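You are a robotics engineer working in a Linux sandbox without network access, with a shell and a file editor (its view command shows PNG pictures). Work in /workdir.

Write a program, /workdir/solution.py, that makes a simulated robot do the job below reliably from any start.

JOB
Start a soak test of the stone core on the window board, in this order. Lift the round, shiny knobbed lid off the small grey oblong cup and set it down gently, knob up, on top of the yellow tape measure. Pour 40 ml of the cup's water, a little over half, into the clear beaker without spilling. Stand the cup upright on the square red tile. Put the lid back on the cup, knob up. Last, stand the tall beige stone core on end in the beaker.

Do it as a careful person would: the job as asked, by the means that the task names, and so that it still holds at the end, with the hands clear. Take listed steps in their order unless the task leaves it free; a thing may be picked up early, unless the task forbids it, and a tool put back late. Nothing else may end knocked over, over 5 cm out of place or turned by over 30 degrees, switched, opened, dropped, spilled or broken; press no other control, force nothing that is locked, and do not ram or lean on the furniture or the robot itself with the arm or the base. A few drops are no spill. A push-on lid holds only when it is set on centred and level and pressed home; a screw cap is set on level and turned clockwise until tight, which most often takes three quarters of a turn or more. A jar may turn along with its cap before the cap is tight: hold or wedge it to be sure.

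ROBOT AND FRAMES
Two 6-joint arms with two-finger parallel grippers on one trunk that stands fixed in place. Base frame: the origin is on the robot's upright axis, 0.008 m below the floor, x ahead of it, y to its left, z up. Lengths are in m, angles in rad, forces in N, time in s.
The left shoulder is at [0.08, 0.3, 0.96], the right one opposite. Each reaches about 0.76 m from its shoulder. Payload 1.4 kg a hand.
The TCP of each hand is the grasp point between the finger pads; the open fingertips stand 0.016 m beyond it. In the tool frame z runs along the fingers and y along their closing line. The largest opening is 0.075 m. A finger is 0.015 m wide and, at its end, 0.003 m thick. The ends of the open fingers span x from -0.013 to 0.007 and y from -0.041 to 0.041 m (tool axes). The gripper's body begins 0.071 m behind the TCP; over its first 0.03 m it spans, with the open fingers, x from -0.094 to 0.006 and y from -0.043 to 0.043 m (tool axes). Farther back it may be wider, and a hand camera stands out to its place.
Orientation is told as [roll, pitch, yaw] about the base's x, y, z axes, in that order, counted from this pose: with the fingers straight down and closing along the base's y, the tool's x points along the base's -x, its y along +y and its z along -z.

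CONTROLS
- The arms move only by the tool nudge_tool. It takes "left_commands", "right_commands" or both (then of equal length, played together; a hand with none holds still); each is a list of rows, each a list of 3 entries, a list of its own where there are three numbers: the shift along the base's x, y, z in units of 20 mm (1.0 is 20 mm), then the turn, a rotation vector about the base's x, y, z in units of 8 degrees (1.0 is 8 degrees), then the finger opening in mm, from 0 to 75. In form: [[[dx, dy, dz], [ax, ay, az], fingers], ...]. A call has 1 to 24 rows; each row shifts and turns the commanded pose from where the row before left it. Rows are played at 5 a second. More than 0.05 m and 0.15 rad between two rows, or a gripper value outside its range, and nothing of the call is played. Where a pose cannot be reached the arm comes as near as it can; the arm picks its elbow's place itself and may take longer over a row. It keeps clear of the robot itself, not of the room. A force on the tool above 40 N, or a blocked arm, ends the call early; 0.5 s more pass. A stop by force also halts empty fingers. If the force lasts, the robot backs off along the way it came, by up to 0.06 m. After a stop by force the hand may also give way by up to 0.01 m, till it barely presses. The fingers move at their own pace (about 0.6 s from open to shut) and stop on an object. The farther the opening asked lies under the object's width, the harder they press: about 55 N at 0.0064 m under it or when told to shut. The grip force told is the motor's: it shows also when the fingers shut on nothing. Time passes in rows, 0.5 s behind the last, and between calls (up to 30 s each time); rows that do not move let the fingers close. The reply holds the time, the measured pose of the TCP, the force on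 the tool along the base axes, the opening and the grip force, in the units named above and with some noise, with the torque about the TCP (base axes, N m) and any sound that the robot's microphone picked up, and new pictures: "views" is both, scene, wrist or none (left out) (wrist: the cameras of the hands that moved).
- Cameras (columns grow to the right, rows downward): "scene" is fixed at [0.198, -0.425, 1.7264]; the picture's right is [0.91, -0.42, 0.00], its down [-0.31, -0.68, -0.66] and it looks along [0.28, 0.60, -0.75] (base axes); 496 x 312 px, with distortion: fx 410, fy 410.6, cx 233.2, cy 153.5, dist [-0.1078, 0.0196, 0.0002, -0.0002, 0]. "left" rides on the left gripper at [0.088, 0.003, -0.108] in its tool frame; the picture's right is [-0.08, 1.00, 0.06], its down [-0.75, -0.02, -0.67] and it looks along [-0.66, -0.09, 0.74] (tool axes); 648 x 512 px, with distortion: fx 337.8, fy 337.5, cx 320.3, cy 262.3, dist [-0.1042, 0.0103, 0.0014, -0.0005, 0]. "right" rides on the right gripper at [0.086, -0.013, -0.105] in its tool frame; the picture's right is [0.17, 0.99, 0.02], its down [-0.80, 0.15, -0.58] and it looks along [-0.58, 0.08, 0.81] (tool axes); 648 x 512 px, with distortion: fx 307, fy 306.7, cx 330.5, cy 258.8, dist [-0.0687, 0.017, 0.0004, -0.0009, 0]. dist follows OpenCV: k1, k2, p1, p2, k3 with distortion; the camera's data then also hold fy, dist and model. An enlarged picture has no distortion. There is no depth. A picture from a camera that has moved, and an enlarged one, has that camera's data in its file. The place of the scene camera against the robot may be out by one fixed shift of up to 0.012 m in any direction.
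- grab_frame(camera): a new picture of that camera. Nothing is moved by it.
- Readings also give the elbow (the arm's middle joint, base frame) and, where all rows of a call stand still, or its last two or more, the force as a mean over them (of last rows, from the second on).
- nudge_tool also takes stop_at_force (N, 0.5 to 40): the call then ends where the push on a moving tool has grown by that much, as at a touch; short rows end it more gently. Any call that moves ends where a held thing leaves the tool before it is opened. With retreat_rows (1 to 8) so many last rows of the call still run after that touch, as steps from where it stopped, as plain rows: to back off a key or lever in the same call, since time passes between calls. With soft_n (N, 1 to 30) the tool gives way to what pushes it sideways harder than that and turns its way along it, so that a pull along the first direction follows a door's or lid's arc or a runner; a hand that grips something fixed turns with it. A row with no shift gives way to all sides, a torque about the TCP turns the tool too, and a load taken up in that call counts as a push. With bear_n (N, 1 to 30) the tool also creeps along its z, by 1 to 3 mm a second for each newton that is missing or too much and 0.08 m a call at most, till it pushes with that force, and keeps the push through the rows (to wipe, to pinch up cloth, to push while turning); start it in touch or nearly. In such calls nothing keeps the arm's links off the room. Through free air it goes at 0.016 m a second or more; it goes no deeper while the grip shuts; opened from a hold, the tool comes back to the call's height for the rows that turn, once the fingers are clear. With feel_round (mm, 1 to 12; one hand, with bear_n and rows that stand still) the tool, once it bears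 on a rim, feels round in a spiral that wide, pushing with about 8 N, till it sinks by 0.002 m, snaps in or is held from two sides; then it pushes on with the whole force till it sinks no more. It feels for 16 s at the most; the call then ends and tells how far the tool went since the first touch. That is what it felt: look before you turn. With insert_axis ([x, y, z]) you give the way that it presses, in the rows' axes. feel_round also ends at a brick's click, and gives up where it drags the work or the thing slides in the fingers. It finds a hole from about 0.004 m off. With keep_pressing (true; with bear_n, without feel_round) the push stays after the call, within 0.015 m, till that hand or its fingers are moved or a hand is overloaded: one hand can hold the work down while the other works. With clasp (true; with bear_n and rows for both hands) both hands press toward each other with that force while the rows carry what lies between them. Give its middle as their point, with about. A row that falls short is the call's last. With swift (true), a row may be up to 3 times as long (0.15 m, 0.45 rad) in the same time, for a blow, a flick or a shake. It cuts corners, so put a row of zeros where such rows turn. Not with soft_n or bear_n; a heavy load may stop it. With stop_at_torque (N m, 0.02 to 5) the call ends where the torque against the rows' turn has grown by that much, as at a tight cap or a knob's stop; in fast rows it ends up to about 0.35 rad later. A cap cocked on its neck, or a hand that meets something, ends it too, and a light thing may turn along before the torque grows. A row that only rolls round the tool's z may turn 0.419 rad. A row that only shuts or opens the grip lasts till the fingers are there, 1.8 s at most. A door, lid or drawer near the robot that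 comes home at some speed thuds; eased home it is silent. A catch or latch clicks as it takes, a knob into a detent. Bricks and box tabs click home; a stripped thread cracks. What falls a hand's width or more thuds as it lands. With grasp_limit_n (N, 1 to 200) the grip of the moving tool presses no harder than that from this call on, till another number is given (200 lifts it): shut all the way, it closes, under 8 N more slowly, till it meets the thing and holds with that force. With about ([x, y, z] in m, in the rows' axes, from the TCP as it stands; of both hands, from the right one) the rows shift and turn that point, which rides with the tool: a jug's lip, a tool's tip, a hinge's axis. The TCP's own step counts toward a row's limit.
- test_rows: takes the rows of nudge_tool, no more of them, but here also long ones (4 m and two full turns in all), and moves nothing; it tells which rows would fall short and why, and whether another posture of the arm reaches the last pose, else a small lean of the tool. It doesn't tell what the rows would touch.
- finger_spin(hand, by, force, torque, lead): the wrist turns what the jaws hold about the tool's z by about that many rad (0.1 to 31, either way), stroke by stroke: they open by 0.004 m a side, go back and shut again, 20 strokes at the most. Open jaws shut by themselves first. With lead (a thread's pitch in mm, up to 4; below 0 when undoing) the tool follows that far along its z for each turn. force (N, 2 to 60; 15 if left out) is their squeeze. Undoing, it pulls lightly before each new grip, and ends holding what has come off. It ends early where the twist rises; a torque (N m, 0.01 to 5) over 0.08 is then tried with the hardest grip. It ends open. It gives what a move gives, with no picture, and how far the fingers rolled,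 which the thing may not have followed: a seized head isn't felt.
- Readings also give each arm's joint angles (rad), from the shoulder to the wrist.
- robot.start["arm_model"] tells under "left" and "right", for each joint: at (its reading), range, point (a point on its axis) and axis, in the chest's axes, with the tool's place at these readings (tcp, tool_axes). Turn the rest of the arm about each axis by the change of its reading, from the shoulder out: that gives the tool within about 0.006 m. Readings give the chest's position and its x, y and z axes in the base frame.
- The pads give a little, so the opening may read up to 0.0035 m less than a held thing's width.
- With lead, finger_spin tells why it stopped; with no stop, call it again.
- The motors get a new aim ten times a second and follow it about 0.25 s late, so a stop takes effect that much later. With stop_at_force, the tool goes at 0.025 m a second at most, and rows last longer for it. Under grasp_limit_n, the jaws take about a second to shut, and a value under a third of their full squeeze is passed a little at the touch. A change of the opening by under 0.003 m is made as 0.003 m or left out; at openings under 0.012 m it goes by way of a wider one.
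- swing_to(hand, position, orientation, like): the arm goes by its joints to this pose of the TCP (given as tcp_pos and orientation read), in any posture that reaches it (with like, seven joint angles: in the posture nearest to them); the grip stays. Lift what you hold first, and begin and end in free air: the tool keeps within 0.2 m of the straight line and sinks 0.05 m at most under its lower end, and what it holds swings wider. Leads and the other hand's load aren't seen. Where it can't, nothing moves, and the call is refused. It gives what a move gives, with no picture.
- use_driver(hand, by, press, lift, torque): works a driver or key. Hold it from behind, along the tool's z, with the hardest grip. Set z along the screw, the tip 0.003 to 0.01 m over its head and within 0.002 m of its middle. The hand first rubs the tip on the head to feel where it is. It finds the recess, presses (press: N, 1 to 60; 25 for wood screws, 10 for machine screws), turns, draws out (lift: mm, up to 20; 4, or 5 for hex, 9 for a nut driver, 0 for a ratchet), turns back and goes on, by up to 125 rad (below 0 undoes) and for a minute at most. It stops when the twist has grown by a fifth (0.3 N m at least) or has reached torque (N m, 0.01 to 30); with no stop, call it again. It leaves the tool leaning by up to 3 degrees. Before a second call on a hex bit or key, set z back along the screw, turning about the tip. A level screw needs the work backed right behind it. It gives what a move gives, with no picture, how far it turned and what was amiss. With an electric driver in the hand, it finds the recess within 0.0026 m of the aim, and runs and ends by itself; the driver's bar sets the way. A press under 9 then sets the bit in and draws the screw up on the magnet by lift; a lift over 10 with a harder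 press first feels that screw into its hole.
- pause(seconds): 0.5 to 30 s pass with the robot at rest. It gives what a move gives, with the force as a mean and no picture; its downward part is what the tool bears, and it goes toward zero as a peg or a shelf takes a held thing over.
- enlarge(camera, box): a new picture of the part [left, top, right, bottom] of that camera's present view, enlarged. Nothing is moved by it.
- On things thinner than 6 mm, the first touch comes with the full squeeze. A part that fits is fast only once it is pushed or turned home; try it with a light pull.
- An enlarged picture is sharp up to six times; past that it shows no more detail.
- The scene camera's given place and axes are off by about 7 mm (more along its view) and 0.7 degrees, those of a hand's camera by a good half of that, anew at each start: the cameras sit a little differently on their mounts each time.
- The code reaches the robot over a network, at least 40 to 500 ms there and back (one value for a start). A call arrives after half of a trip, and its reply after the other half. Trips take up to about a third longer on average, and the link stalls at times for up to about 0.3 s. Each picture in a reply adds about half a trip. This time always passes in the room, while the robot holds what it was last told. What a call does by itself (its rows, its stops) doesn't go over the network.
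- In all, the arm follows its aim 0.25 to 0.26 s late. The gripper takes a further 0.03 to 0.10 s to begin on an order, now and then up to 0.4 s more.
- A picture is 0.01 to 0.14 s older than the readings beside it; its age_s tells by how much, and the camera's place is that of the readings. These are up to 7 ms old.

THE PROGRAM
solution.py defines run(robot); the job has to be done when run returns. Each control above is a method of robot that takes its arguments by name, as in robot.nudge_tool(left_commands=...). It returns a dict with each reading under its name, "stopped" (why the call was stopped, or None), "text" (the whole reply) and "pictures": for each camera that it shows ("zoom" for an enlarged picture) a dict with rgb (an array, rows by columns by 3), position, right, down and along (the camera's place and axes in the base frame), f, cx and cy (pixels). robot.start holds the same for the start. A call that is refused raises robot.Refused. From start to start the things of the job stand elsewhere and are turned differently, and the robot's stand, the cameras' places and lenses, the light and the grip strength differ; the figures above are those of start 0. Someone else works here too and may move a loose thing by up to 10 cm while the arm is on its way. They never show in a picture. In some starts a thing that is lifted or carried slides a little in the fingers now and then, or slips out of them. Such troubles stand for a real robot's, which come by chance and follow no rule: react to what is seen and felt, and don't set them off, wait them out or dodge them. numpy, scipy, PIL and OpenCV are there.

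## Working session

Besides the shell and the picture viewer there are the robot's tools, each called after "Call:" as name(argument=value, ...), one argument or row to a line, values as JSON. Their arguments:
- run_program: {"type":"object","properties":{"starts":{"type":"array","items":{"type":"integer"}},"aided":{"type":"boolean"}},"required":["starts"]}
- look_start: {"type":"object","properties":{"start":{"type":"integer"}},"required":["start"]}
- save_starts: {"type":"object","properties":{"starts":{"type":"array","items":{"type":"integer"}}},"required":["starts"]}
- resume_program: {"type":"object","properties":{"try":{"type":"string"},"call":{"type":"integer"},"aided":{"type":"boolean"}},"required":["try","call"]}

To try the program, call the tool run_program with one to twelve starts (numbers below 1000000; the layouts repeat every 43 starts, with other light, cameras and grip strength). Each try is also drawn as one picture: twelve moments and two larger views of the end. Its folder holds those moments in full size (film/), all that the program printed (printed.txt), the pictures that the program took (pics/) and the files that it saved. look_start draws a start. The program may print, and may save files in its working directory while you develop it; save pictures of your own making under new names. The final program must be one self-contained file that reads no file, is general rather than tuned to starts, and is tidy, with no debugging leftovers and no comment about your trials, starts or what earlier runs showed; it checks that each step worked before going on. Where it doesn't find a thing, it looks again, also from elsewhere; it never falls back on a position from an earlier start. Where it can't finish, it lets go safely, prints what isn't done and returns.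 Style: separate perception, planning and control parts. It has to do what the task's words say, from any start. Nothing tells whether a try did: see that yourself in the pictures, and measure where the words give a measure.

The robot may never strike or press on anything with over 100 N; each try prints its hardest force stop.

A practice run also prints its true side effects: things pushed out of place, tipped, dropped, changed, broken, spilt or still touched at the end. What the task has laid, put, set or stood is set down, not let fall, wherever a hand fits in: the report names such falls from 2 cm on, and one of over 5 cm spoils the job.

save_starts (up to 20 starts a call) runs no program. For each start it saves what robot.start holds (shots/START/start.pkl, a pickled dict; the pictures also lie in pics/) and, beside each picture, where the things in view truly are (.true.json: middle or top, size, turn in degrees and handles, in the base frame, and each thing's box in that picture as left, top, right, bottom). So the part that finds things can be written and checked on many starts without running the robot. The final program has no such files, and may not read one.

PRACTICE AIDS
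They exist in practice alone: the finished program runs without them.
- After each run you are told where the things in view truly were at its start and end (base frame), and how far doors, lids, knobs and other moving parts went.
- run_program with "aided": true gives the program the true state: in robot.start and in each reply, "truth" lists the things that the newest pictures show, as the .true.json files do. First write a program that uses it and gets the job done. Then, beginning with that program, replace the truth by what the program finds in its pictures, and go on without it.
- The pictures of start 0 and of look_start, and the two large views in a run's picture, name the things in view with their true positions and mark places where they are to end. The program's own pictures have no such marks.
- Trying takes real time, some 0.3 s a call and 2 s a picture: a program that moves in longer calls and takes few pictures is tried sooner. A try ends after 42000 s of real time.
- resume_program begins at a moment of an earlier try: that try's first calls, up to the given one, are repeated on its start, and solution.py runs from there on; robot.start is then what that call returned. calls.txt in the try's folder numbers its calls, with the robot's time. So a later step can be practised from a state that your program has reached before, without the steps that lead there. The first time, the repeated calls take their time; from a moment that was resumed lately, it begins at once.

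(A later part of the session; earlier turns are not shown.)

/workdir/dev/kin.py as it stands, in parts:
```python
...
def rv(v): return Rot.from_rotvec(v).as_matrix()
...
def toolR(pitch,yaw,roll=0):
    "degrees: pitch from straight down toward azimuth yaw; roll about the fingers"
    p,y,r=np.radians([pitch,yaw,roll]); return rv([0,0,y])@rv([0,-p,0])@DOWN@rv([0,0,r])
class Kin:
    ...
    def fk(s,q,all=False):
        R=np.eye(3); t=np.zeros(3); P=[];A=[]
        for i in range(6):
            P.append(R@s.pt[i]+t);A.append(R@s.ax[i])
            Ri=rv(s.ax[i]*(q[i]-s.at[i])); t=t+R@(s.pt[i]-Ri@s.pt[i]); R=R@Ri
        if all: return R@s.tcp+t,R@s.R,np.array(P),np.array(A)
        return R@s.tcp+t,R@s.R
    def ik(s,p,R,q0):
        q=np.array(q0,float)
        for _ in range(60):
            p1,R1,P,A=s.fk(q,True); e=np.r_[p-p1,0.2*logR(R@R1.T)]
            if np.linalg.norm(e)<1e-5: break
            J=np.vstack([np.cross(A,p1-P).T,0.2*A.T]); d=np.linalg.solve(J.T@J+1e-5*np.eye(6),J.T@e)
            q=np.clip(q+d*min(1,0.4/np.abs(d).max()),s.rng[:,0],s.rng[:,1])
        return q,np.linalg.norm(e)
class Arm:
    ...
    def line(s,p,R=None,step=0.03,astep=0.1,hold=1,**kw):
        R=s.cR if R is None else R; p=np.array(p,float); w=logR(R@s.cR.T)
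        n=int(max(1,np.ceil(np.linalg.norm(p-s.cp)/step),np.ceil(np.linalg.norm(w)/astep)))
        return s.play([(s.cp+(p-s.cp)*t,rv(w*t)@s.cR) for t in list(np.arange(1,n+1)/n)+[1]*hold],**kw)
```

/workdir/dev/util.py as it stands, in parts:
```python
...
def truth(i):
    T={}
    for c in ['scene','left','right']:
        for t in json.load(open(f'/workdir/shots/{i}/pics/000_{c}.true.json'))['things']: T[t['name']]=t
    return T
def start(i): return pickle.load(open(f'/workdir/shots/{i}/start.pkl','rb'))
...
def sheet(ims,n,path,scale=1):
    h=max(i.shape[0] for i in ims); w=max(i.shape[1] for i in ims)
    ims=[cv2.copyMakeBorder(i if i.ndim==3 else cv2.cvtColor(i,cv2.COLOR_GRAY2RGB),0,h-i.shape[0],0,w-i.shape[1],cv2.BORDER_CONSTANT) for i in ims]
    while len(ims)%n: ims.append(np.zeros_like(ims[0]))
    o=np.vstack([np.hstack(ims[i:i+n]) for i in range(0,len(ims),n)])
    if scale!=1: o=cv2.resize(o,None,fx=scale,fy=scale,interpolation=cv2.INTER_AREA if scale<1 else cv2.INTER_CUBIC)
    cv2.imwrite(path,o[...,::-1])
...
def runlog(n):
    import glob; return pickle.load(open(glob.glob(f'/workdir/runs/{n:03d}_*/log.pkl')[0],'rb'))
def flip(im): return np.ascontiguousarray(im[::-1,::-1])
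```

View /workdir/tmp/a.png

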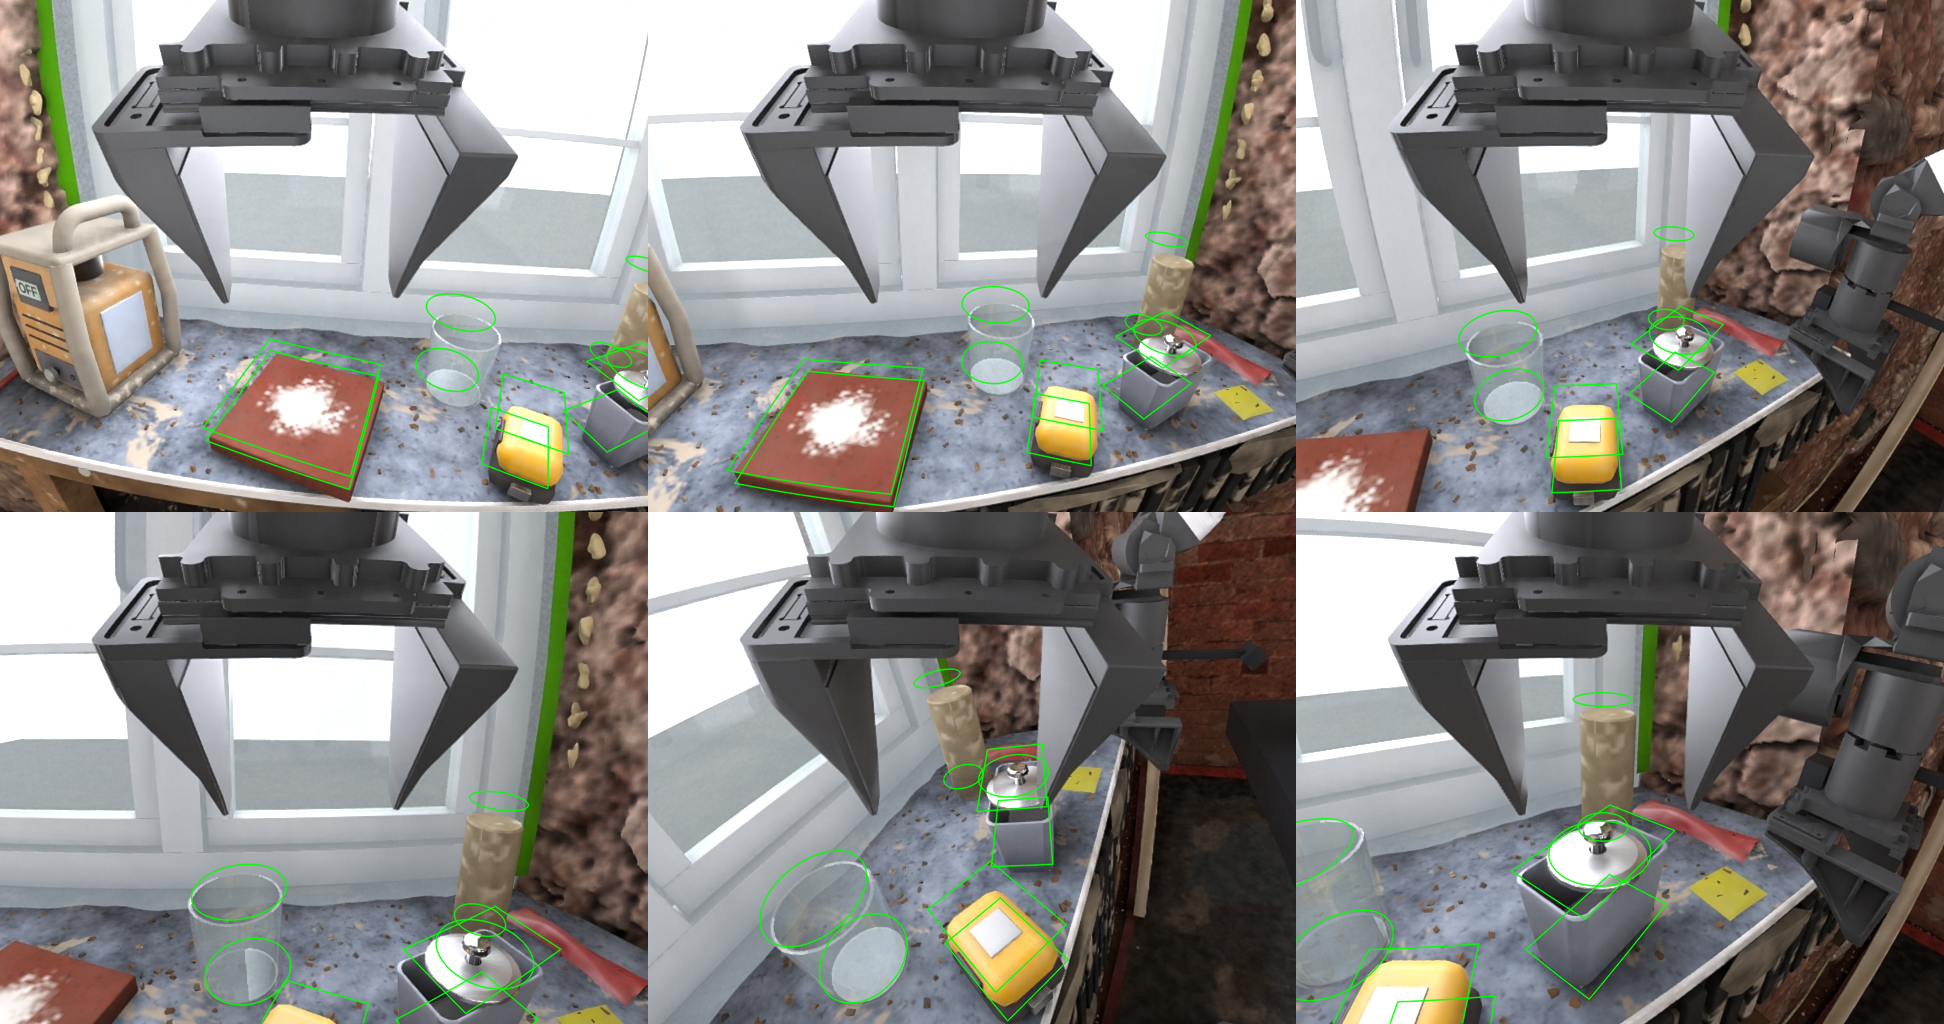

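View /workdir/tmp/b.png

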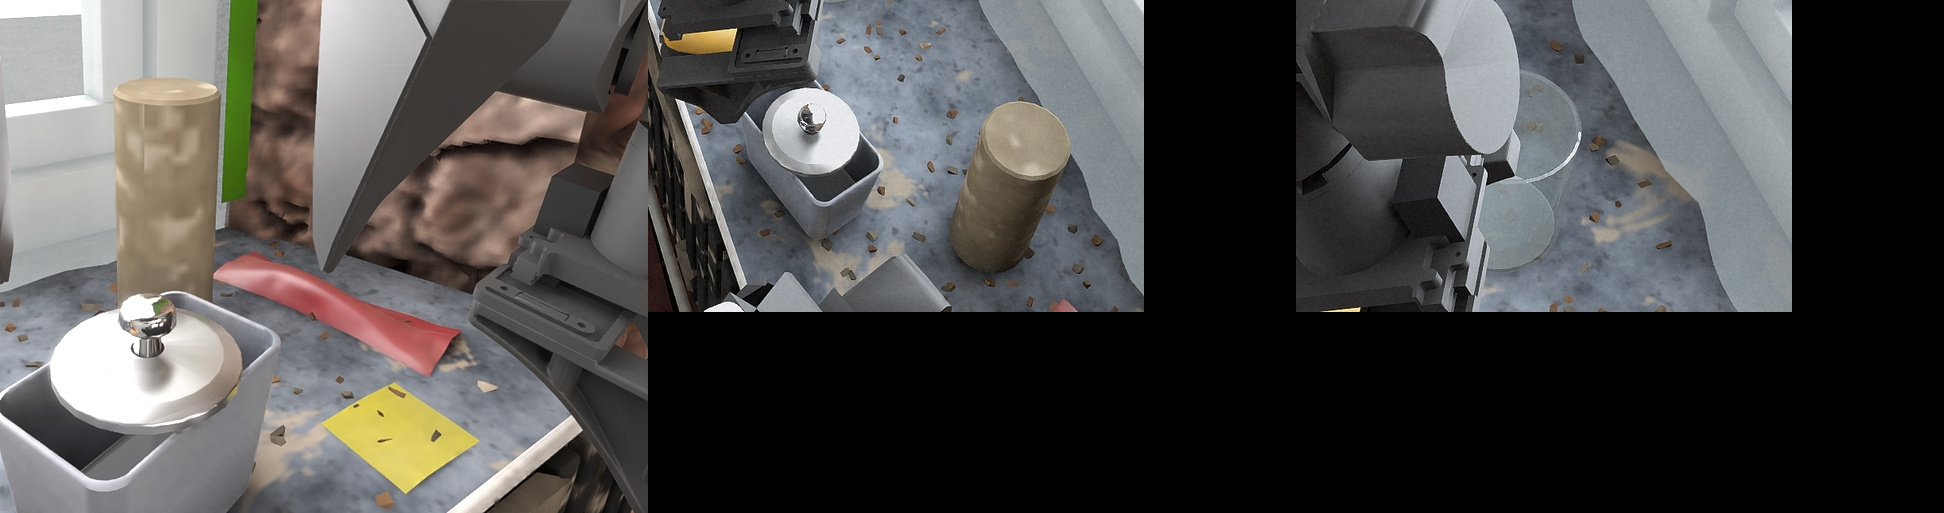

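```bash
cd /workdir; python3 - <<'E'
import sys; sys.path.insert(0,'/workdir/dev')
from util import *; from kin import *
np.set_printoptions(precision=3,suppress=True)
k=Kin(start(0),'left')
for p,a in [([.442,-.056,.972],(30,-43)),([.442,-.056,1.01],(30,-43)),([.442,-.056,1.01],(35,-43)),([.431,.08,.95],(35,-30)),([.442,-.056,.93],(45,-80)),([.442,-.056,1.0],(45,-80)),([.53,.15,1.02],(50,-15,80)),([.53,.15,1.02],(50,-15,-80))]:
    print(k.ik(np.array(p),toolR(*a),k.at), toolR(*a)[:,0])
k=Kin(start(0),'right')
for p,a in [([.33,-.12,.97],(30,45)),([.36,-.10,.98],(35,45)),([.40,-.06,.97],(40,45))]:
    print(k.ik(np.array(p),toolR(*a),k.at), p+toolR(*a)@[.086,0,-.105])
E
cat > dev/ex2.py <<'E'
def proj(p,X):
    X=np.asarray(X,float); d=X-p['position']
    z=d@p['along']; x=d@p['right']/z; y=d@p['down']/z
    k=p.get('dist',np.zeros(5)); r=x*x+y*y; g=1+k[0]*r+k[1]*r*r
    return np.stack([p['f']*x*g+p['cx'],p['f']*y*g+p['cy']],-1),z
def zoom(robot,log,cam,pic,X,size):
    uv,z=proj(pic,X); h=pic['f']*size/z/2; H,W=pic['rgb'].shape[:2]; w=h*W/H
    box=[max(0,uv[0]-w),max(0,uv[1]-h),min(W,uv[0]+w),min(H,uv[1]+h)]
    r=robot.enlarge(camera=cam,box=[int(b) for b in box]); log.append(r); return r
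def tr(r,n):
    return next((t for t in r.get('truth') or [] if t['name']==n),None)
E
cat > dev/ex2b.py <<'E'
def run(robot):
    log=[robot.start]
    try:
        L=Arm(robot,'left',log); R=Arm(robot,'right',log)
        L.line([0.29,0.30,1.02],toolR(5,0))
        R.line([0.27,-0.22,1.0],toolR(10,20))
        r=R.line([.33,-.14,.98],toolR(32,45),views='wrist',hold=2); pr=r['pictures']['right']
        zoom(robot,log,'right',pr,[.442,-.056,.93],.16)
        L.line([.38,.1,1.06],toolR(35,-40))
        T=toolR(35,-43); g=np.array([.442,-.056,.973])
        L.line(g-T[:,2]*.06,T,g=50,views='wrist',hold=2)
        L.line(g,step=.01,views='wrist',hold=2)
        log.append(robot.grab_frame(camera='right'))
        L.line(g,g=0,grasp_limit_n=15,hold=4)
        r=L.line(g+[0,0,.04],step=.008,views='wrist'); print(tr(r,'plug'))
        log.append(robot.grab_frame(camera='right'))
        zoom(robot,log,'right',pr,g+[0,0,.03],.10)
        zoom(robot,log,'scene',robot.start['pictures']['scene'],[.442,-.056,.91],.16)
        r=L.line([.431,.08,1.0],toolR(35,-30),views='wrist'); t=tr(r,'plug'); print(t)
        d=np.array([.431,.08,.9385])-t['centre']
        r=L.line(L.cp+d,step=.005,views='wrist'); print(tr(r,'plug'))
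        L.line(L.cp,g=50,hold=2)
        r=L.line(L.cp+[-.02,.01,.07],step=.01,views='wrist'); print(tr(r,'plug'))
        zoom(robot,log,'scene',robot.start['pictures']['scene'],[.442,-.056,.91],.16)
        T=toolR(45,-80); g=np.array([.442,-.056,.925])
        L.line([.42,-.02,1.02],toolR(22,-60),g=75,views='wrist',hold=2)
        L.line(g+[0,.02,.06],T,views='wrist',hold=2)
        L.line(g,step=.01,views='wrist',hold=2)
        log.append(robot.grab_frame(camera='right'))
        L.line(g,g=0,grasp_limit_n=25,hold=4)
        r=L.line(g+[0,0,.075],step=.008,views='wrist'); print(tr(r,'gauging cup'))
        log.append(robot.grab_frame(camera='right'))
        L.line([.41,-.03,1.06],toolR(45,-50),step=.015)
        r=L.line([.47,.18,1.06],toolR(45,-15),step=.015,views='wrist'); print(tr(r,'gauging cup'))
        log.append(robot.grab_frame(camera='right'))
        r=R.line([.40,-.06,.97],toolR(40,48),views='wrist',hold=2); pr=r['pictures']['right']
        zoom(robot,log,'right',pr,[.55,.109,.918],.16)
    finally:
        pickle.dump(log,open('log.pkl','wb'))
E
cat dev/kin.py dev/ex2.py dev/ex2b.py > solution.py
```

```text
(array([ 0.75 ,  0.706,  0.941,  0.971,  1.571, -0.   ]), np.float64(1.3171600451570267e-07)) [-0.633  0.591 -0.5  ]
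(array([ 0.75 ,  0.778,  0.659,  1.181,  1.571, -0.   ]), np.float64(1.5826566625778762e-07)) [-0.633  0.591 -0.5  ]
(array([ 0.75 ,  0.628,  0.95 ,  0.953,  1.571, -0.   ]), np.float64(9.384076600286793e-08)) [-0.599  0.559 -0.574]
(array([0.537, 0.234, 1.755, 0.542, 1.579, 0.011]), np.float64(7.108243124919069e-07)) [-0.709  0.41  -0.574]
(array([ 0.636,  0.577,  1.403,  0.534,  1.062, -0.592]), np.float64(5.806430626093919e-07)) [-0.123  0.696 -0.707]
(array([ 0.636,  0.567,  1.141,  0.807,  1.062, -0.592]), np.float64(1.8683969855484e-06)) [-0.123  0.696 -0.707]
(array([ 0.44 ,  0.193,  1.771,  0.313,  1.707, -1.281]), np.float64(4.173126817913212e-08)) [ 0.147  0.98  -0.133]
(array([0.208, 0.172, 1.797, 0.3  , 1.529, 1.362]), np.float64(3.021422671483858e-08)) [-0.363 -0.922 -0.133]
(array([ 0.557, -0.103,  2.001,  0.731,  1.457, -0.199]), np.float64(5.696741999191428e-06)) [ 0.24  -0.21   1.018]
(array([ 0.55 , -0.039,  1.935,  0.649,  1.436, -0.194]), np.float64(6.969443926461188e-09)) [ 0.268 -0.192  1.017]
(array([ 0.579,  0.107,  1.862,  0.485,  1.438, -0.159]), np.float64(7.632509906826127e-08)) [ 0.306 -0.154  0.995]
```

Call:
run_program(
  starts=[0],
  aided=true,
)

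```text
start 0: the program ran to its end; ended at 51 s after 30 calls; force stops 0; side effects: small scoop is still touched; picture: runs/004_start0/film.png
truly, at the start (base frame, m): plug middle [0.442, -0.056, 0.961], turned 100.0 degrees; tape measure middle [0.431, 0.08, 0.899], turned 145.0 degrees; gauging cup middle [0.442, -0.056, 0.91], turned 100.0 degrees; test beaker middle [0.55, 0.109, 0.918], turned 87.0 degrees; lifted quarry tile middle [0.505, 0.3, 0.883], turned 157.0 degrees; stone core middle [0.543, -0.148, 0.945], turned -9.0 degrees; yellow card middle [0.402, -0.178, 0.874], its own corners [[0.381, -0.148, 0.873], [0.374, -0.202, 0.873], [0.424, -0.208, 0.873], [0.43, -0.154, 0.873]], 100% lying open; scrap of red barrier tape middle [0.493, -0.242, 0.878], its own corners [[0.414, -0.227, 0.873], [0.421, -0.278, 0.877], [0.572, -0.258, 0.875], [0.567, -0.209, 0.873]], 81% lying open; tape measure hook middle [0.398, 0.103, 0.885], slid to -0.0 (shut 0.0, open 0.07); laser level power button middle [0.521, 0.597, 0.915], slid to -0.0 (shut 0.0, open 0.003); laser level middle [0.584, 0.573, 0.993], turned -111.0 degrees; laser level head middle [0.589, 0.571, 1.028], turned to 0.0 degrees (shut 0.0, open 360.0)
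truly, at the end (base frame, m): plug middle [0.432, 0.077, 0.938], turned 113.0 degrees; tape measure middle [0.431, 0.081, 0.899], turned 145.0 degrees; gauging cup middle [0.466, 0.175, 1.025], turned 164.0 degrees; test beaker middle [0.55, 0.109, 0.918], turned 87.0 degrees; lifted quarry tile middle [0.505, 0.3, 0.883], turned 157.0 degrees; stone core middle [0.543, -0.148, 0.945], turned -9.0 degrees; yellow card middle [0.402, -0.178, 0.874], its own corners [[0.381, -0.148, 0.873], [0.374, -0.202, 0.873], [0.424, -0.208, 0.873], [0.43, -0.154, 0.873]], 100% lying open; tape measure hook middle [0.398, 0.103, 0.885], slid to -0.0 (shut 0.0, open 0.07); scrap of red barrier tape middle [0.493, -0.242, 0.878], its own corners [[0.414, -0.227, 0.873], [0.421, -0.278, 0.877], [0.572, -0.258, 0.875], [0.567, -0.209, 0.873]], 81% lying open; laser level middle [0.584, 0.573, 0.993], turned -111.0 degrees
truly, parts that move: tape measure hook slides from 0 (shut) to 70 (open) mm: -0 at the start, -0 to -0 on the way, -0 at the end; laser level power button slides from 0 (shut) to 3 (open) mm: -0 at the start, -0 to -0 on the way, -0 at the end; laser level head turns from 0 (shut) to 360 (open) degrees: 0 at the start, 0 to 0 on the way, 0 at the end
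0.0194
left t 19.4 p [ 0.4413 -0.0534  1.014 ] err mm [-0.7  2.6  1. ] deg [ 0.13 -0.13  0.16] F [-4.5, 5.0, -3.6] open 0.0194
{'name': 'plug', 'centre': [0.437, -0.06, 0.999], 'size': [0.068, 0.068, 0.027], 'yaw': 100.0, 'tilt': 0, 'foot_top_z': [0.985, 1.012], 'handles': [[0.437, -0.06, 1.008]]}
left t 22.0 p [0.4291 0.0812 0.995 ] err mm [-1.9  1.2 -5. ] deg [0.6  1.04 0.03] F [7.4, -3.8, 2.9] open 0.0194
{'name': 'plug', 'centre': [0.425, 0.076, 0.981], 'size': [0.068, 0.068, 0.027], 'yaw': 113.0, 'tilt': 2, 'foot_top_z': [0.966, 0.996], 'handles': [[0.425, 0.076, 0.99]]}
left t 24.8 p [0.4359 0.0821 0.9625] err mm [-1.1 -1.9  5. ] deg [0.13 0.05 0.27] F [0.3, -0.3, 1.8] open 0.0194
{'name': 'plug', 'centre': [0.432, 0.077, 0.949], 'size': [0.068, 0.068, 0.027], 'yaw': 113.0, 'tilt': 0, 'foot_top_z': [0.936, 0.963], 'handles': [[0.432, 0.077, 0.958]]}
left t 26.3 p [0.4375 0.0819 0.9625] err mm [ 0.5 -2.1  5. ] deg [-0.07 -0.3   0.39] F [-0.2, -0.9, 1.9] open 0.0503
left t 28.8 p [0.4184 0.094  1.0183] err mm [ 1.4 -0.  -9.2] deg [0.53 0.74 0.27] F [-0.2, -0.1, -2.3] open 0.0503
{'name': 'plug', 'centre': [0.432, 0.077, 0.938], 'size': [0.068, 0.068, 0.027], 'yaw': 113.0, 'tilt': 0, 'foot_top_z': [0.925, 0.952], 'handles': [[0.432, 0.077, 0.947]]}
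left t 31.6 p [ 0.4218 -0.0187  1.0217] err mm [1.8 1.3 1.7] deg [ 0.18 -0.08  0.48] F [5.1, -4.0, 3.0] open 0.075
left t 33.9 p [ 0.4425 -0.0381  0.9805] err mm [ 0.5 -2.1 -4.5] deg [0.61 0.61 0.22] F [4.5, -3.6, 1.9] open 0.075
left t 36.5 p [ 0.445  -0.0538  0.9376] err mm [ 3.   2.2 12.6] deg [-0.23 -0.9   0.35] F [0.3, 1.6, 3.9] open 0.075
left t 39.6 p [ 0.4452 -0.0538  0.9377] err mm [ 3.2  2.2 12.7] deg [-0.28 -0.95  0.39] F [-2.4, 2.2, 3.3] open 0.0597
left t 42.5 p [ 0.4414 -0.0539  0.9929] err mm [-0.6  2.1 -7.1] deg [0.99 0.76 0.03] F [-4.9, 3.0, -3.7] open 0.0597
{'name': 'gauging cup', 'centre': [0.437, -0.058, 0.964], 'size': [0.1, 0.06, 0.075], 'yaw': 100.0, 'tilt': 2, 'foot_top_z': [0.925, 1.004]}
left t 44.9 p [ 0.4115 -0.0309  1.0476] err mm [  1.5  -0.9 -12.4] deg [ 1.22  1.52 -0.15] F [5.6, -2.3, -0.3] open 0.0597
left t 48.8 p [0.4691 0.1802 1.0494] err mm [ -0.9   0.2 -10.6] deg [ 0.95  2.02 -0.63] F [-0.2, 1.0, -1.3] open 0.0597
{'name': 'gauging cup', 'centre': [0.466, 0.175, 1.025], 'size': [0.1, 0.06, 0.075], 'yaw': 164.0, 'tilt': 3, 'foot_top_z': [0.986, 1.065]}
right t 50.9 p [ 0.3972 -0.0636  0.9666] err mm [-2.8 -3.6 -3.4] deg [-0.81  0.31 -0.07] F [-3.7, -3.0, -1.3] open 0.075
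```

```bash
cd /workdir; head -9 runs/004_start0/printed.txt | cut -c1-200; python3 - <<'E'
import sys; sys.path.insert(0,'/workdir/dev')
from util import *
log=runlog(4); T=truth(0)
print([(i,list(r['pictures'])) for i,r in enumerate(log) if r['pictures']])
zs=[r['pictures']['zoom']['rgb'] for r in log if 'zoom' in r['pictures']]
rs=[r['pictures']['right']['rgb'] for r in log if 'right' in r['pictures']]
sheet([flip(zs[0]),flip(zs[1]),cv2.resize(zs[3],(648,408)),flip(zs[4]),flip(rs[2]),flip(rs[4])],3,'tmp/b.png')
E
```

```text
left t 1.8 p [0.2892 0.2988 1.0167] err mm [-0.8 -1.2 -3.3] deg [-0.23  0.47 -0.02] F [-0.1, 0.6, -1.9] open 0.075
right t 3.7 p [ 0.2703 -0.2194  0.9945] err mm [ 0.3  0.6 -5.5] deg [ 0.21  0.59 -0.34] F [0.9, -0.5, -0.9] open 0.075
right t 5.9 p [ 0.332  -0.1428  0.983 ] err mm [ 2.  -2.8  3. ] deg [-0.04 -0.16 -0.46] F [0.5, 0.2, 2.3] open 0.075
left t 8.9 p [0.3801 0.1029 1.0593] err mm [ 0.1  2.9 -0.7] deg [0.4  0.33 0.76] F [-2.8, 2.1, -2.9] open 0.075
left t 11.0 p [ 0.4154 -0.0305  1.0215] err mm [-1.4  2.  -0.6] deg [-0.14  0.12 -0.22] F [-3.0, 4.0, -2.8] open 0.05
left t 13.5 p [ 0.4391 -0.0536  0.9764] err mm [-2.9  2.4  3.4] deg [-0.26 -0.   -0.22] F [-2.3, 2.7, 0.8] open 0.05
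left t 17.5 p [ 0.4417 -0.0551  0.9767] err mm [-0.3  0.9  3.7] deg [-0.18 -0.47  0.16] F [-0.1, -0.4, 0.2] open 0.0194
left t 19.4 p [ 0.4413 -0.0534  1.014 ] err mm [-0.7  2.6  1. ] deg [ 0.13 -0.13  0.16] F [-4.5, 5.0, -3.6] open 0.0194
{'name': 'plug', 'centre': [0.437, -0.06, 0.999], 'size': [0.068, 0.068, 0.027], 'yaw': 100.0, 'tilt': 0, 'foot_top_z': [0.985, 1.012], 'handles': [[0.437, -0.06, 1.008]]}
[(0, ['scene', 'right', 'left']), (3, ['right']), (4, ['zoom']), (6, ['left']), (7, ['left']), (8, ['right']), (10, ['left']), (11, ['right']), (12, ['zoom']), (13, ['zoom']), (14, ['left']), (15, ['left']), (17, ['left']), (18, ['zoom']), (19, ['left']), (20, ['left']), (21, ['left']), (22, ['right']), (24, ['left']), (25, ['right']), (27, ['left']), (28, ['right']), (29, ['right']), (30, ['zoom'])]
```

View /workdir/tmp/b.png

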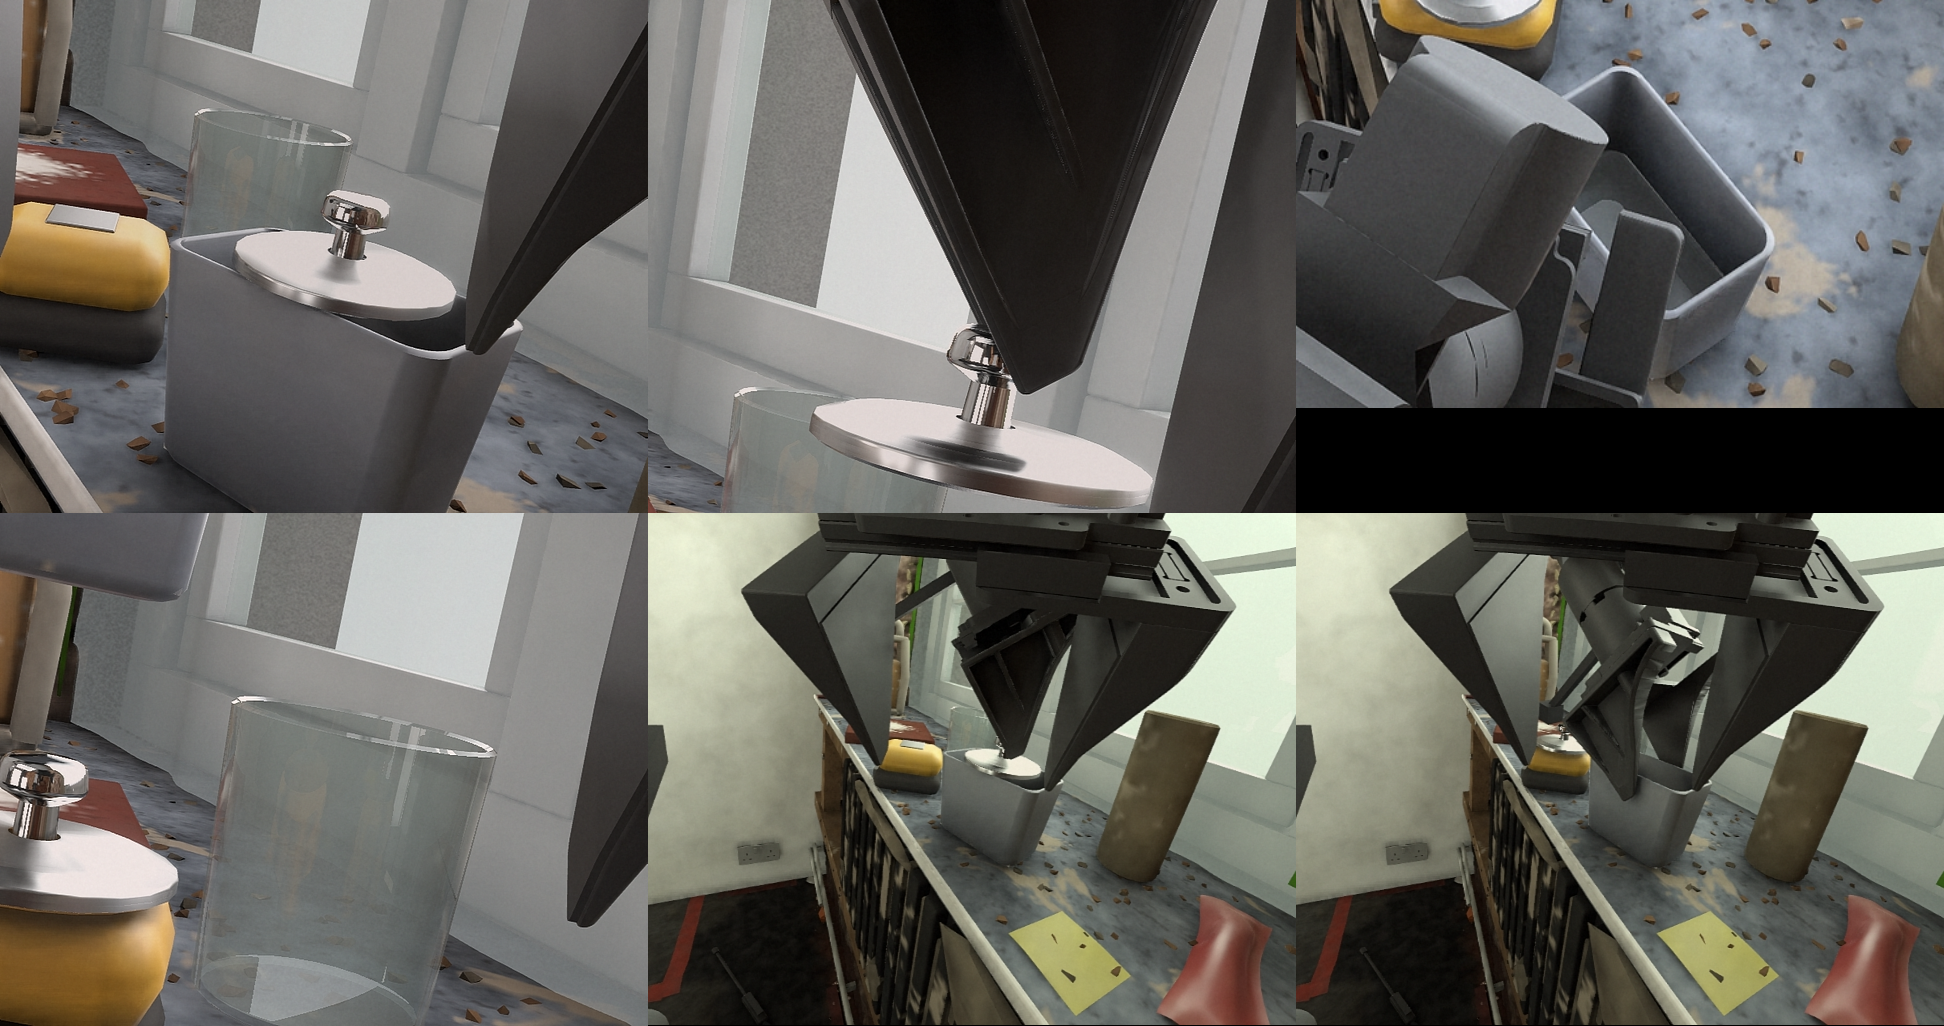

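```bash
cd /workdir; cat > tmp/je.py <<'E'
import sys; sys.path.insert(0,'/workdir/dev')
from util import *; from kin import *
np.set_printoptions(precision=1,suppress=True,linewidth=200,formatter={'float':lambda x:f'{x:6.0f}'})
for n in map(int,sys.argv[1:]):
    log=runlog(n); k=Kin(start(0),'left'); prev=k.at
    for r in log:
        if 'cmd' in r and r['cmd'][0]=='left':
            q=np.array(r['left_joint angles'])[[0,1,3,4,5,6]]
            qc,_=k.ik(r['cmd'][1],r['cmd'][2],q)
            print('move',(qc-prev)*1000,'err',(q-qc)*1000,'fk',np.round((k.fk(q)[0]-r['left_tcp_pos'])*1000,1).tolist()); prev=qc
    print()
E
python3 tmp/je.py 3 4
cat > dev/ex3.py <<'E'
def run(robot):
    log=[robot.start]
    try:
        print(robot.start.keys())
        L=Arm(robot,'left',log); L.g=0
        old=pickle.load(open('/workdir/runs/004_start0/log.pkl','rb'))
        _,L.cp,L.cR=[r['cmd'] for r in old if 'cmd' in r and r['cmd'][0]=='left'][-1]
        R=Arm(robot,'right',log); _,R.cp,R.cR=[r['cmd'] for r in old if 'cmd' in r and r['cmd'][0]=='right'][-1]
        r=R.line([.45,-.04,.965],toolR(28,60),views='wrist',hold=2); pr=r['pictures']['right']
        ps=old[0]['pictures']['scene']
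        zoom(robot,log,'right',pr,[.55,.109,.925],.20)
        Rc=rv([0,0,np.radians(-16)]); c=np.array([.466,.175,1.025])
        lip=L.R.T@(c+Rc@[.048,-.028,.0375]-L.p); up=L.R.T@[0,0,1]
        print('lip',lip)
        for roll,z in [(40,1.03),(60,1.0),(68,.99),(72,.985),(76,.985),(80,.985),(84,.985),(88,.985),(92,.985),(60,1.0)]:
            T=toolR(48,-15,roll); p=np.array([.55,.119,z])-T@lip
            r=L.line(p,T,step=.01,astep=.06,hold=6,views='wrist'); print(roll,np.degrees(np.arccos((L.R@up)[2])),tr(r,'gauging cup'),tr(r,'test beaker'),[l for l in r['text'].split('\n') if not l.startswith(('left_','right_','chest'))])
            if roll>60 or z==1.0: zoom(robot,log,'right',pr,[.55,.109,.925],.20)
        zoom(robot,log,'scene',ps,[.55,.109,.925],.20)
        zoom(robot,log,'right',pr,[.55,.109,.875],.10)
    finally:
        pickle.dump(log,open('log.pkl','wb'))
E
cat dev/kin.py dev/ex2.py dev/ex3.py > solution.py
```

```text
move [    -0     -0     -0      1     -1     -1] err [     1      0     -0     -0      0      1] fk [0.2, -0.2, 0.0]
move [     0      0      0      0      0      0] err [     1      0     -0     -0      0      1] fk [0.2, -0.2, 0.0]
move [    -0   -195   -344    450      7      7] err [     2     16     10    -12     -5     -0] fk [0.0, -0.2, 0.0]
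move [    -0     75   -470     45      0     -0] err [     2     -4     -8     10      0      2] fk [-0.2, -0.1, 0.2]
move [   260     41    -42      2     -1     -1] err [    -1     -5      2      7     -3     -2] fk [-0.3, 0.1, 0.0]
move [   290    128   -147     19    -25    -54] err [    -2      5    -19     14      1      8] fk [0.2, -0.2, -0.2]
move [   151    346   -402     55     27     58] err [    -1    -18     25    -10      1     -3] fk [-0.0, 0.1, -0.2]
move [   -93   -212    376   -294    242    359] err [     1     16    -14      8     -6    -11] fk [-0.1, 0.1, 0.0]
move [   -29    109    -39    147   -224  -1008] err [     6     -5     -1     -6      7     11] fk [-0.1, -0.2, -0.6]
move [  -146      6     -8      4    -50   1259] err [     5     14    -11      8      5     -2] fk [-0.0, 0.2, 0.4]
move [   326    169   -131   -126     57   -558] err [    -2     -9      8      4      0     10] fk [0.7, 0.2, 0.4]

move [    -1   -196   -344    451      6      6] err [     3      3     10     -5     -4      3] fk [0.3, -0.2, 0.3]
move [   533    104   -181   -441    -95   -136] err [    -6      1     -2      8      8      5] fk [0.3, 0.7, -0.0]
move [   217    422   -380    -48     94    136] err [    -3    -11     20     -8     -7     -3] fk [0.2, -0.0, -0.2]
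move [     0    133     -8   -125      0      0] err [    -1    -21     21     -3     -5     -2] fk [0.0, 0.2, -0.2]
move [    -0      0     -0      0     -0      0] err [    -0    -14     10     -5      3      0] fk [-0.0, 0.4, 0.1]
move [     0     33   -214    181      0     -0] err [    -1    -12     15     -3      3     -2] fk [-0.2, -0.0, -0.0]
move [  -213   -413    644   -231      8     11] err [     1     10     -1     12     -1     -1] fk [-0.1, -0.4, -0.1]
move [   -17     23    141   -164    -10    -14] err [     5     -3    -18     22      5      8] fk [0.0, 0.6, 0.1]
move [    -0      0     -0      0     -0      0] err [     5     -1    -18     13      7      8] fk [0.3, 0.1, 0.2]
move [     4    -90   -169    260      2      3] err [     1     17     11    -11      3      2] fk [-0.1, -0.5, -0.0]
move [   189    667  -1047    626   -123   -312] err [    -3     19    -43     25      5      3] fk [-0.2, 0.1, -0.3]
move [  -112   -304    779   -721   -407   -314] err [     4     17    -16      9      8      6] fk [0.4, 0.2, 0.6]
move [    36     66    139   -223     21     34] err [    -6    -17    -18     20      6     -1] fk [0.5, 0.3, -0.2]
move [    -0      0     -0      0      0     -0] err [    -6    -17    -18     20      6     -3] fk [0.3, 0.3, -0.3]
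move [    -0    -14   -277    291     -0     -0] err [    -1      9      4      8      4     -3] fk [-0.2, -0.0, 0.2]
move [    95   -276    186    -63    409    491] err [    -1     30     -9     13     -3     -2] fk [-0.2, -0.2, 0.3]
move [  -440   -219    261    -48    121    121] err [     0     24     -4     18     -3    -11] fk [-0.0, -0.1, -0.2]
```

Call:
resume_program(
  try="004_start0",
  call=30,
  aided=true,
)

```text
start 0: the program ran to its end; ended at 84 s after 23 calls; force stops 0; side effects: small scoop tipped; small scoop is still touched; picture: runs/005_start0/film.png
truly, at the start (base frame, m): plug middle [0.442, -0.056, 0.961], turned 100.0 degrees; tape measure middle [0.431, 0.08, 0.899], turned 145.0 degrees; gauging cup middle [0.442, -0.056, 0.91], turned 100.0 degrees; test beaker middle [0.55, 0.109, 0.918], turned 87.0 degrees; lifted quarry tile middle [0.505, 0.3, 0.883], turned 157.0 degrees; stone core middle [0.543, -0.148, 0.945], turned -9.0 degrees; yellow card middle [0.402, -0.178, 0.874], its own corners [[0.381, -0.148, 0.873], [0.374, -0.202, 0.873], [0.424, -0.208, 0.873], [0.43, -0.154, 0.873]], 100% lying open; scrap of red barrier tape middle [0.493, -0.242, 0.878], its own corners [[0.414, -0.227, 0.873], [0.421, -0.278, 0.877], [0.572, -0.258, 0.875], [0.567, -0.209, 0.873]], 81% lying open; tape measure hook middle [0.398, 0.103, 0.885], slid to -0.0 (shut 0.0, open 0.07); laser level power button middle [0.521, 0.597, 0.915], slid to -0.0 (shut 0.0, open 0.003); laser level middle [0.584, 0.573, 0.993], turned -111.0 degrees; laser level head middle [0.589, 0.571, 1.028], turned to 0.0 degrees (shut 0.0, open 360.0)
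truly, at the end (base frame, m): plug middle [0.432, 0.077, 0.938], turned 113.0 degrees; tape measure middle [0.431, 0.081, 0.899], turned 145.0 degrees; gauging cup middle [0.562, 0.184, 0.994], turned 126.0 degrees; test beaker middle [0.55, 0.108, 0.918], turned 87.0 degrees; lifted quarry tile middle [0.505, 0.3, 0.883], turned 157.0 degrees; stone core middle [0.543, -0.148, 0.945], turned -9.0 degrees; yellow card middle [0.402, -0.178, 0.874], its own corners [[0.381, -0.148, 0.873], [0.374, -0.202, 0.873], [0.424, -0.208, 0.873], [0.43, -0.154, 0.873]], 100% lying open; scrap of red barrier tape middle [0.493, -0.242, 0.878], its own corners [[0.414, -0.227, 0.873], [0.421, -0.278, 0.877], [0.572, -0.258, 0.875], [0.567, -0.209, 0.873]], 81% lying open; laser level head middle [0.589, 0.571, 1.028], turned to 0.0 degrees (shut 0.0, open 360.0); laser level middle [0.584, 0.573, 0.993], turned -111.0 degrees
truly, parts that move: tape measure hook slides from 0 (shut) to 70 (open) mm: -0 at the start, -0 to -0 on the way, -0 at the end; laser level power button slides from 0 (shut) to 3 (open) mm: -0 at the start, -0 to -0 on the way, -0 at the end; laser level head turns from 0 (shut) to 360 (open) degrees: 0 at the start, 0 to 0 on the way, 0 at the end
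 t 71.2 p [0.56   0.1664 1.0134] err mm [-4.2  1.2 -6. ] deg [-0.26  1.71  0.36] F [-0.3, 0.2, 0.1] open 0.0597
80 52.84631426558141 {'name': 'gauging cup', 'centre': [0.572, 0.182, 1.0], 'size': [0.1, 0.06, 0.075], 'yaw': 117.0, 'tilt': 53, 'foot_top_z': [0.937, 1.063]} {'name': 'test beaker', 'centre': [0.55, 0.109, 0.918], 'size': [0.082, 0.08, 0.09], 'yaw': 87.0, 'tilt': 0, 'foot_top_z': [0.873, 0.963]} ['time_s: 71.2', "left joints allow a turn about the tool's z of: [0.698, -3.491]"]
left t 73.8 p [0.5611 0.1651 1.0134] err mm [-4.7  2.4 -8.5] deg [-0.25  2.14  0.48] F [-3.1, 1.5, -2.0] open 0.0597
84 54.91582891510992 {'name': 'gauging cup', 'centre': [0.574, 0.181, 1.001], 'size': [0.1, 0.06, 0.075], 'yaw': 115.0, 'tilt': 56, 'foot_top_z': [0.938, 1.065]} {'name': 'test beaker', 'centre': [0.55, 0.109, 0.918], 'size': [0.082, 0.08, 0.09], 'yaw': 87.0, 'tilt': 0, 'foot_top_z': [0.873, 0.963]} ['time_s: 73.8', "left joints allow a turn about the tool's z of: [0.524, -3.491]"]
left t 76.4 p [0.5635 0.1615 1.0167] err mm [-3.8  1.5 -7.5] deg [-0.31  2.16  0.29] F [-4.2, 2.0, -2.8] open 0.0597
88 57.20564698668429 {'name': 'gauging cup', 'centre': [0.578, 0.178, 1.006], 'size': [0.1, 0.06, 0.075], 'yaw': 114.0, 'tilt': 58, 'foot_top_z': [0.941, 1.07]} {'name': 'test beaker', 'centre': [0.55, 0.109, 0.918], 'size': [0.082, 0.08, 0.09], 'yaw': 87.0, 'tilt': 0, 'foot_top_z': [0.873, 0.963]} ['time_s: 76.4', "left joints allow a turn about the tool's z of: [0.524, -3.491]"]
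left t 79.0 p [0.5651 0.1595 1.0192] err mm [-3.5  2.3 -7.3] deg [-0.03  1.94  0.15] F [-2.8, 1.7, -2.8] open 0.0597
92 59.84374328522117 {'name': 'gauging cup', 'centre': [0.58, 0.176, 1.01], 'size': [0.1, 0.06, 0.075], 'yaw': 112.0, 'tilt': 61, 'foot_top_z': [0.945, 1.075]} {'name': 'test beaker', 'centre': [0.55, 0.109, 0.918], 'size': [0.082, 0.08, 0.09], 'yaw': 87.0, 'tilt': 0, 'foot_top_z': [0.873, 0.963]} ['time_s: 79.0', "left joints allow a turn about the tool's z of: [0.524, -3.665]"]
left t 83.2 p [0.5548 0.1726 1.0113] err mm [ 0.7 -1.8 -9.6] deg [ 0.8   0.99 -0.3 ] F [3.6, -1.6, -1.1] open 0.0595
60 41.52482312525225 {'name': 'gauging cup', 'centre': [0.562, 0.184, 0.994], 'size': [0.1, 0.06, 0.075], 'yaw': 126.0, 'tilt': 41, 'foot_top_z': [0.936, 1.052]} {'name': 'test beaker', 'centre': [0.55, 0.108, 0.918], 'size': [0.082, 0.08, 0.09], 'yaw': 87.0, 'tilt': 0, 'foot_top_z': [0.873, 0.963]} ['time_s: 83.2', "left joints allow a turn about the tool's z of: [1.047, -3.142]"]
```

```bash
cd /workdir; head -1 runs/005_start0/printed.txt; grep -v "^left t\|^right t" runs/005_start0/printed.txt | sed 's/{.name.: .test beaker.*}//' | cut -c1-8,45-80,115-140,175-300; python3 - <<'E'
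import sys; sys.path.insert(0,'/workdir/dev')
from util import *
log=runlog(5); T=truth(0)
zs=[r['pictures']['zoom']['rgb'] for r in log[1:] if 'zoom' in r['pictures']]
ls=[r['pictures']['left']['rgb'] for r in log[1:] if 'left' in r['pictures']]
print(len(zs),len(ls))
sheet([flip(zs[2]),flip(zs[4]),flip(zs[5]),flip(zs[7]),flip(ls[8]),flip(zs[-1])],3,'tmp/b.png')
E
```

```text
dict_keys(['stopped', 'text', 'time_s', 'left_tcp_pos', 'left_orientation', 'left_wrist_force', 'left_moment', 'left_opening', 'left_grasp_force', 'left_joint angles', 'left_elbow', 'right_tcp_pos', 'right_orientation', 'right_wrist_force', 'right_moment', 'right_opening', 'right_grasp_force', 'right_joint angles', 'right_elbow', 'chest position', 'chest axes', '3.80 times; it has an f, cx and cy of its own', 'truth', 'pictures', 'arm_model'])
dict_keyt_tcp_pos', 'left_orientation', 'lefft_opening', 'left_grasp_felbow', 'right_tcp_pos', 'right_orientation', 'right_wrist_force', 'right_moment', 'right_opening', 'right_grasp_force', 'righ
lip [-0.
40 26.85, 'centre': [0.538, 0.188, 1.005], '138.0, 'tilt': 26, 'foot_t57.5', "left joints allow a turn about the tool's z of: [1.396, -2.793]"]
60 40.36 'centre': [0.558, 0.189, 1.001], 's27.0, 'tilt': 40, 'foot_to0.7', "left joints allow a turn about the tool's z of: [1.047, -3.142]"]
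68 45.38 'centre': [0.564, 0.188, 0.998], 's23.0, 'tilt': 45, 'foot_to3.5', "left joints allow a turn about the tool's z of: [0.873, -3.316]"]
72 48.08, 'centre': [0.567, 0.186, 0.996], '121.0, 'tilt': 48, 'foot_t66.1', "left joints allow a turn about the tool's z of: [0.698, -3.316]"]
76 50.40 'centre': [0.57, 0.185, 0.998], 'si9.0, 'tilt': 51, 'foot_top7', "left joints allow a turn about the tool's z of: [0.698, -3.316]"]
80 52.84 'centre': [0.572, 0.182, 1.0], 'siz.0, 'tilt': 53, 'foot_top_2', "left joints allow a turn about the tool's z of: [0.698, -3.491]"]
84 54.91 'centre': [0.574, 0.181, 1.001], 's15.0, 'tilt': 56, 'foot_to3.8', "left joints allow a turn about the tool's z of: [0.524, -3.491]"]
88 57.20 'centre': [0.578, 0.178, 1.006], 's14.0, 'tilt': 58, 'foot_to.4', "left joints allow a turn about the tool's z of: [0.524, -3.491]"]
92 59.84 'centre': [0.58, 0.176, 1.01], 'siz.0, 'tilt': 61, 'foot_top_0', "left joints allow a turn about the tool's z of: [0.524, -3.665]"]
60 41.52 'centre': [0.562, 0.184, 0.994], 's26.0, 'tilt': 41, 'foot_to3.2', "left joints allow a turn about the tool's z of: [1.047, -3.142]"]
12 10
```

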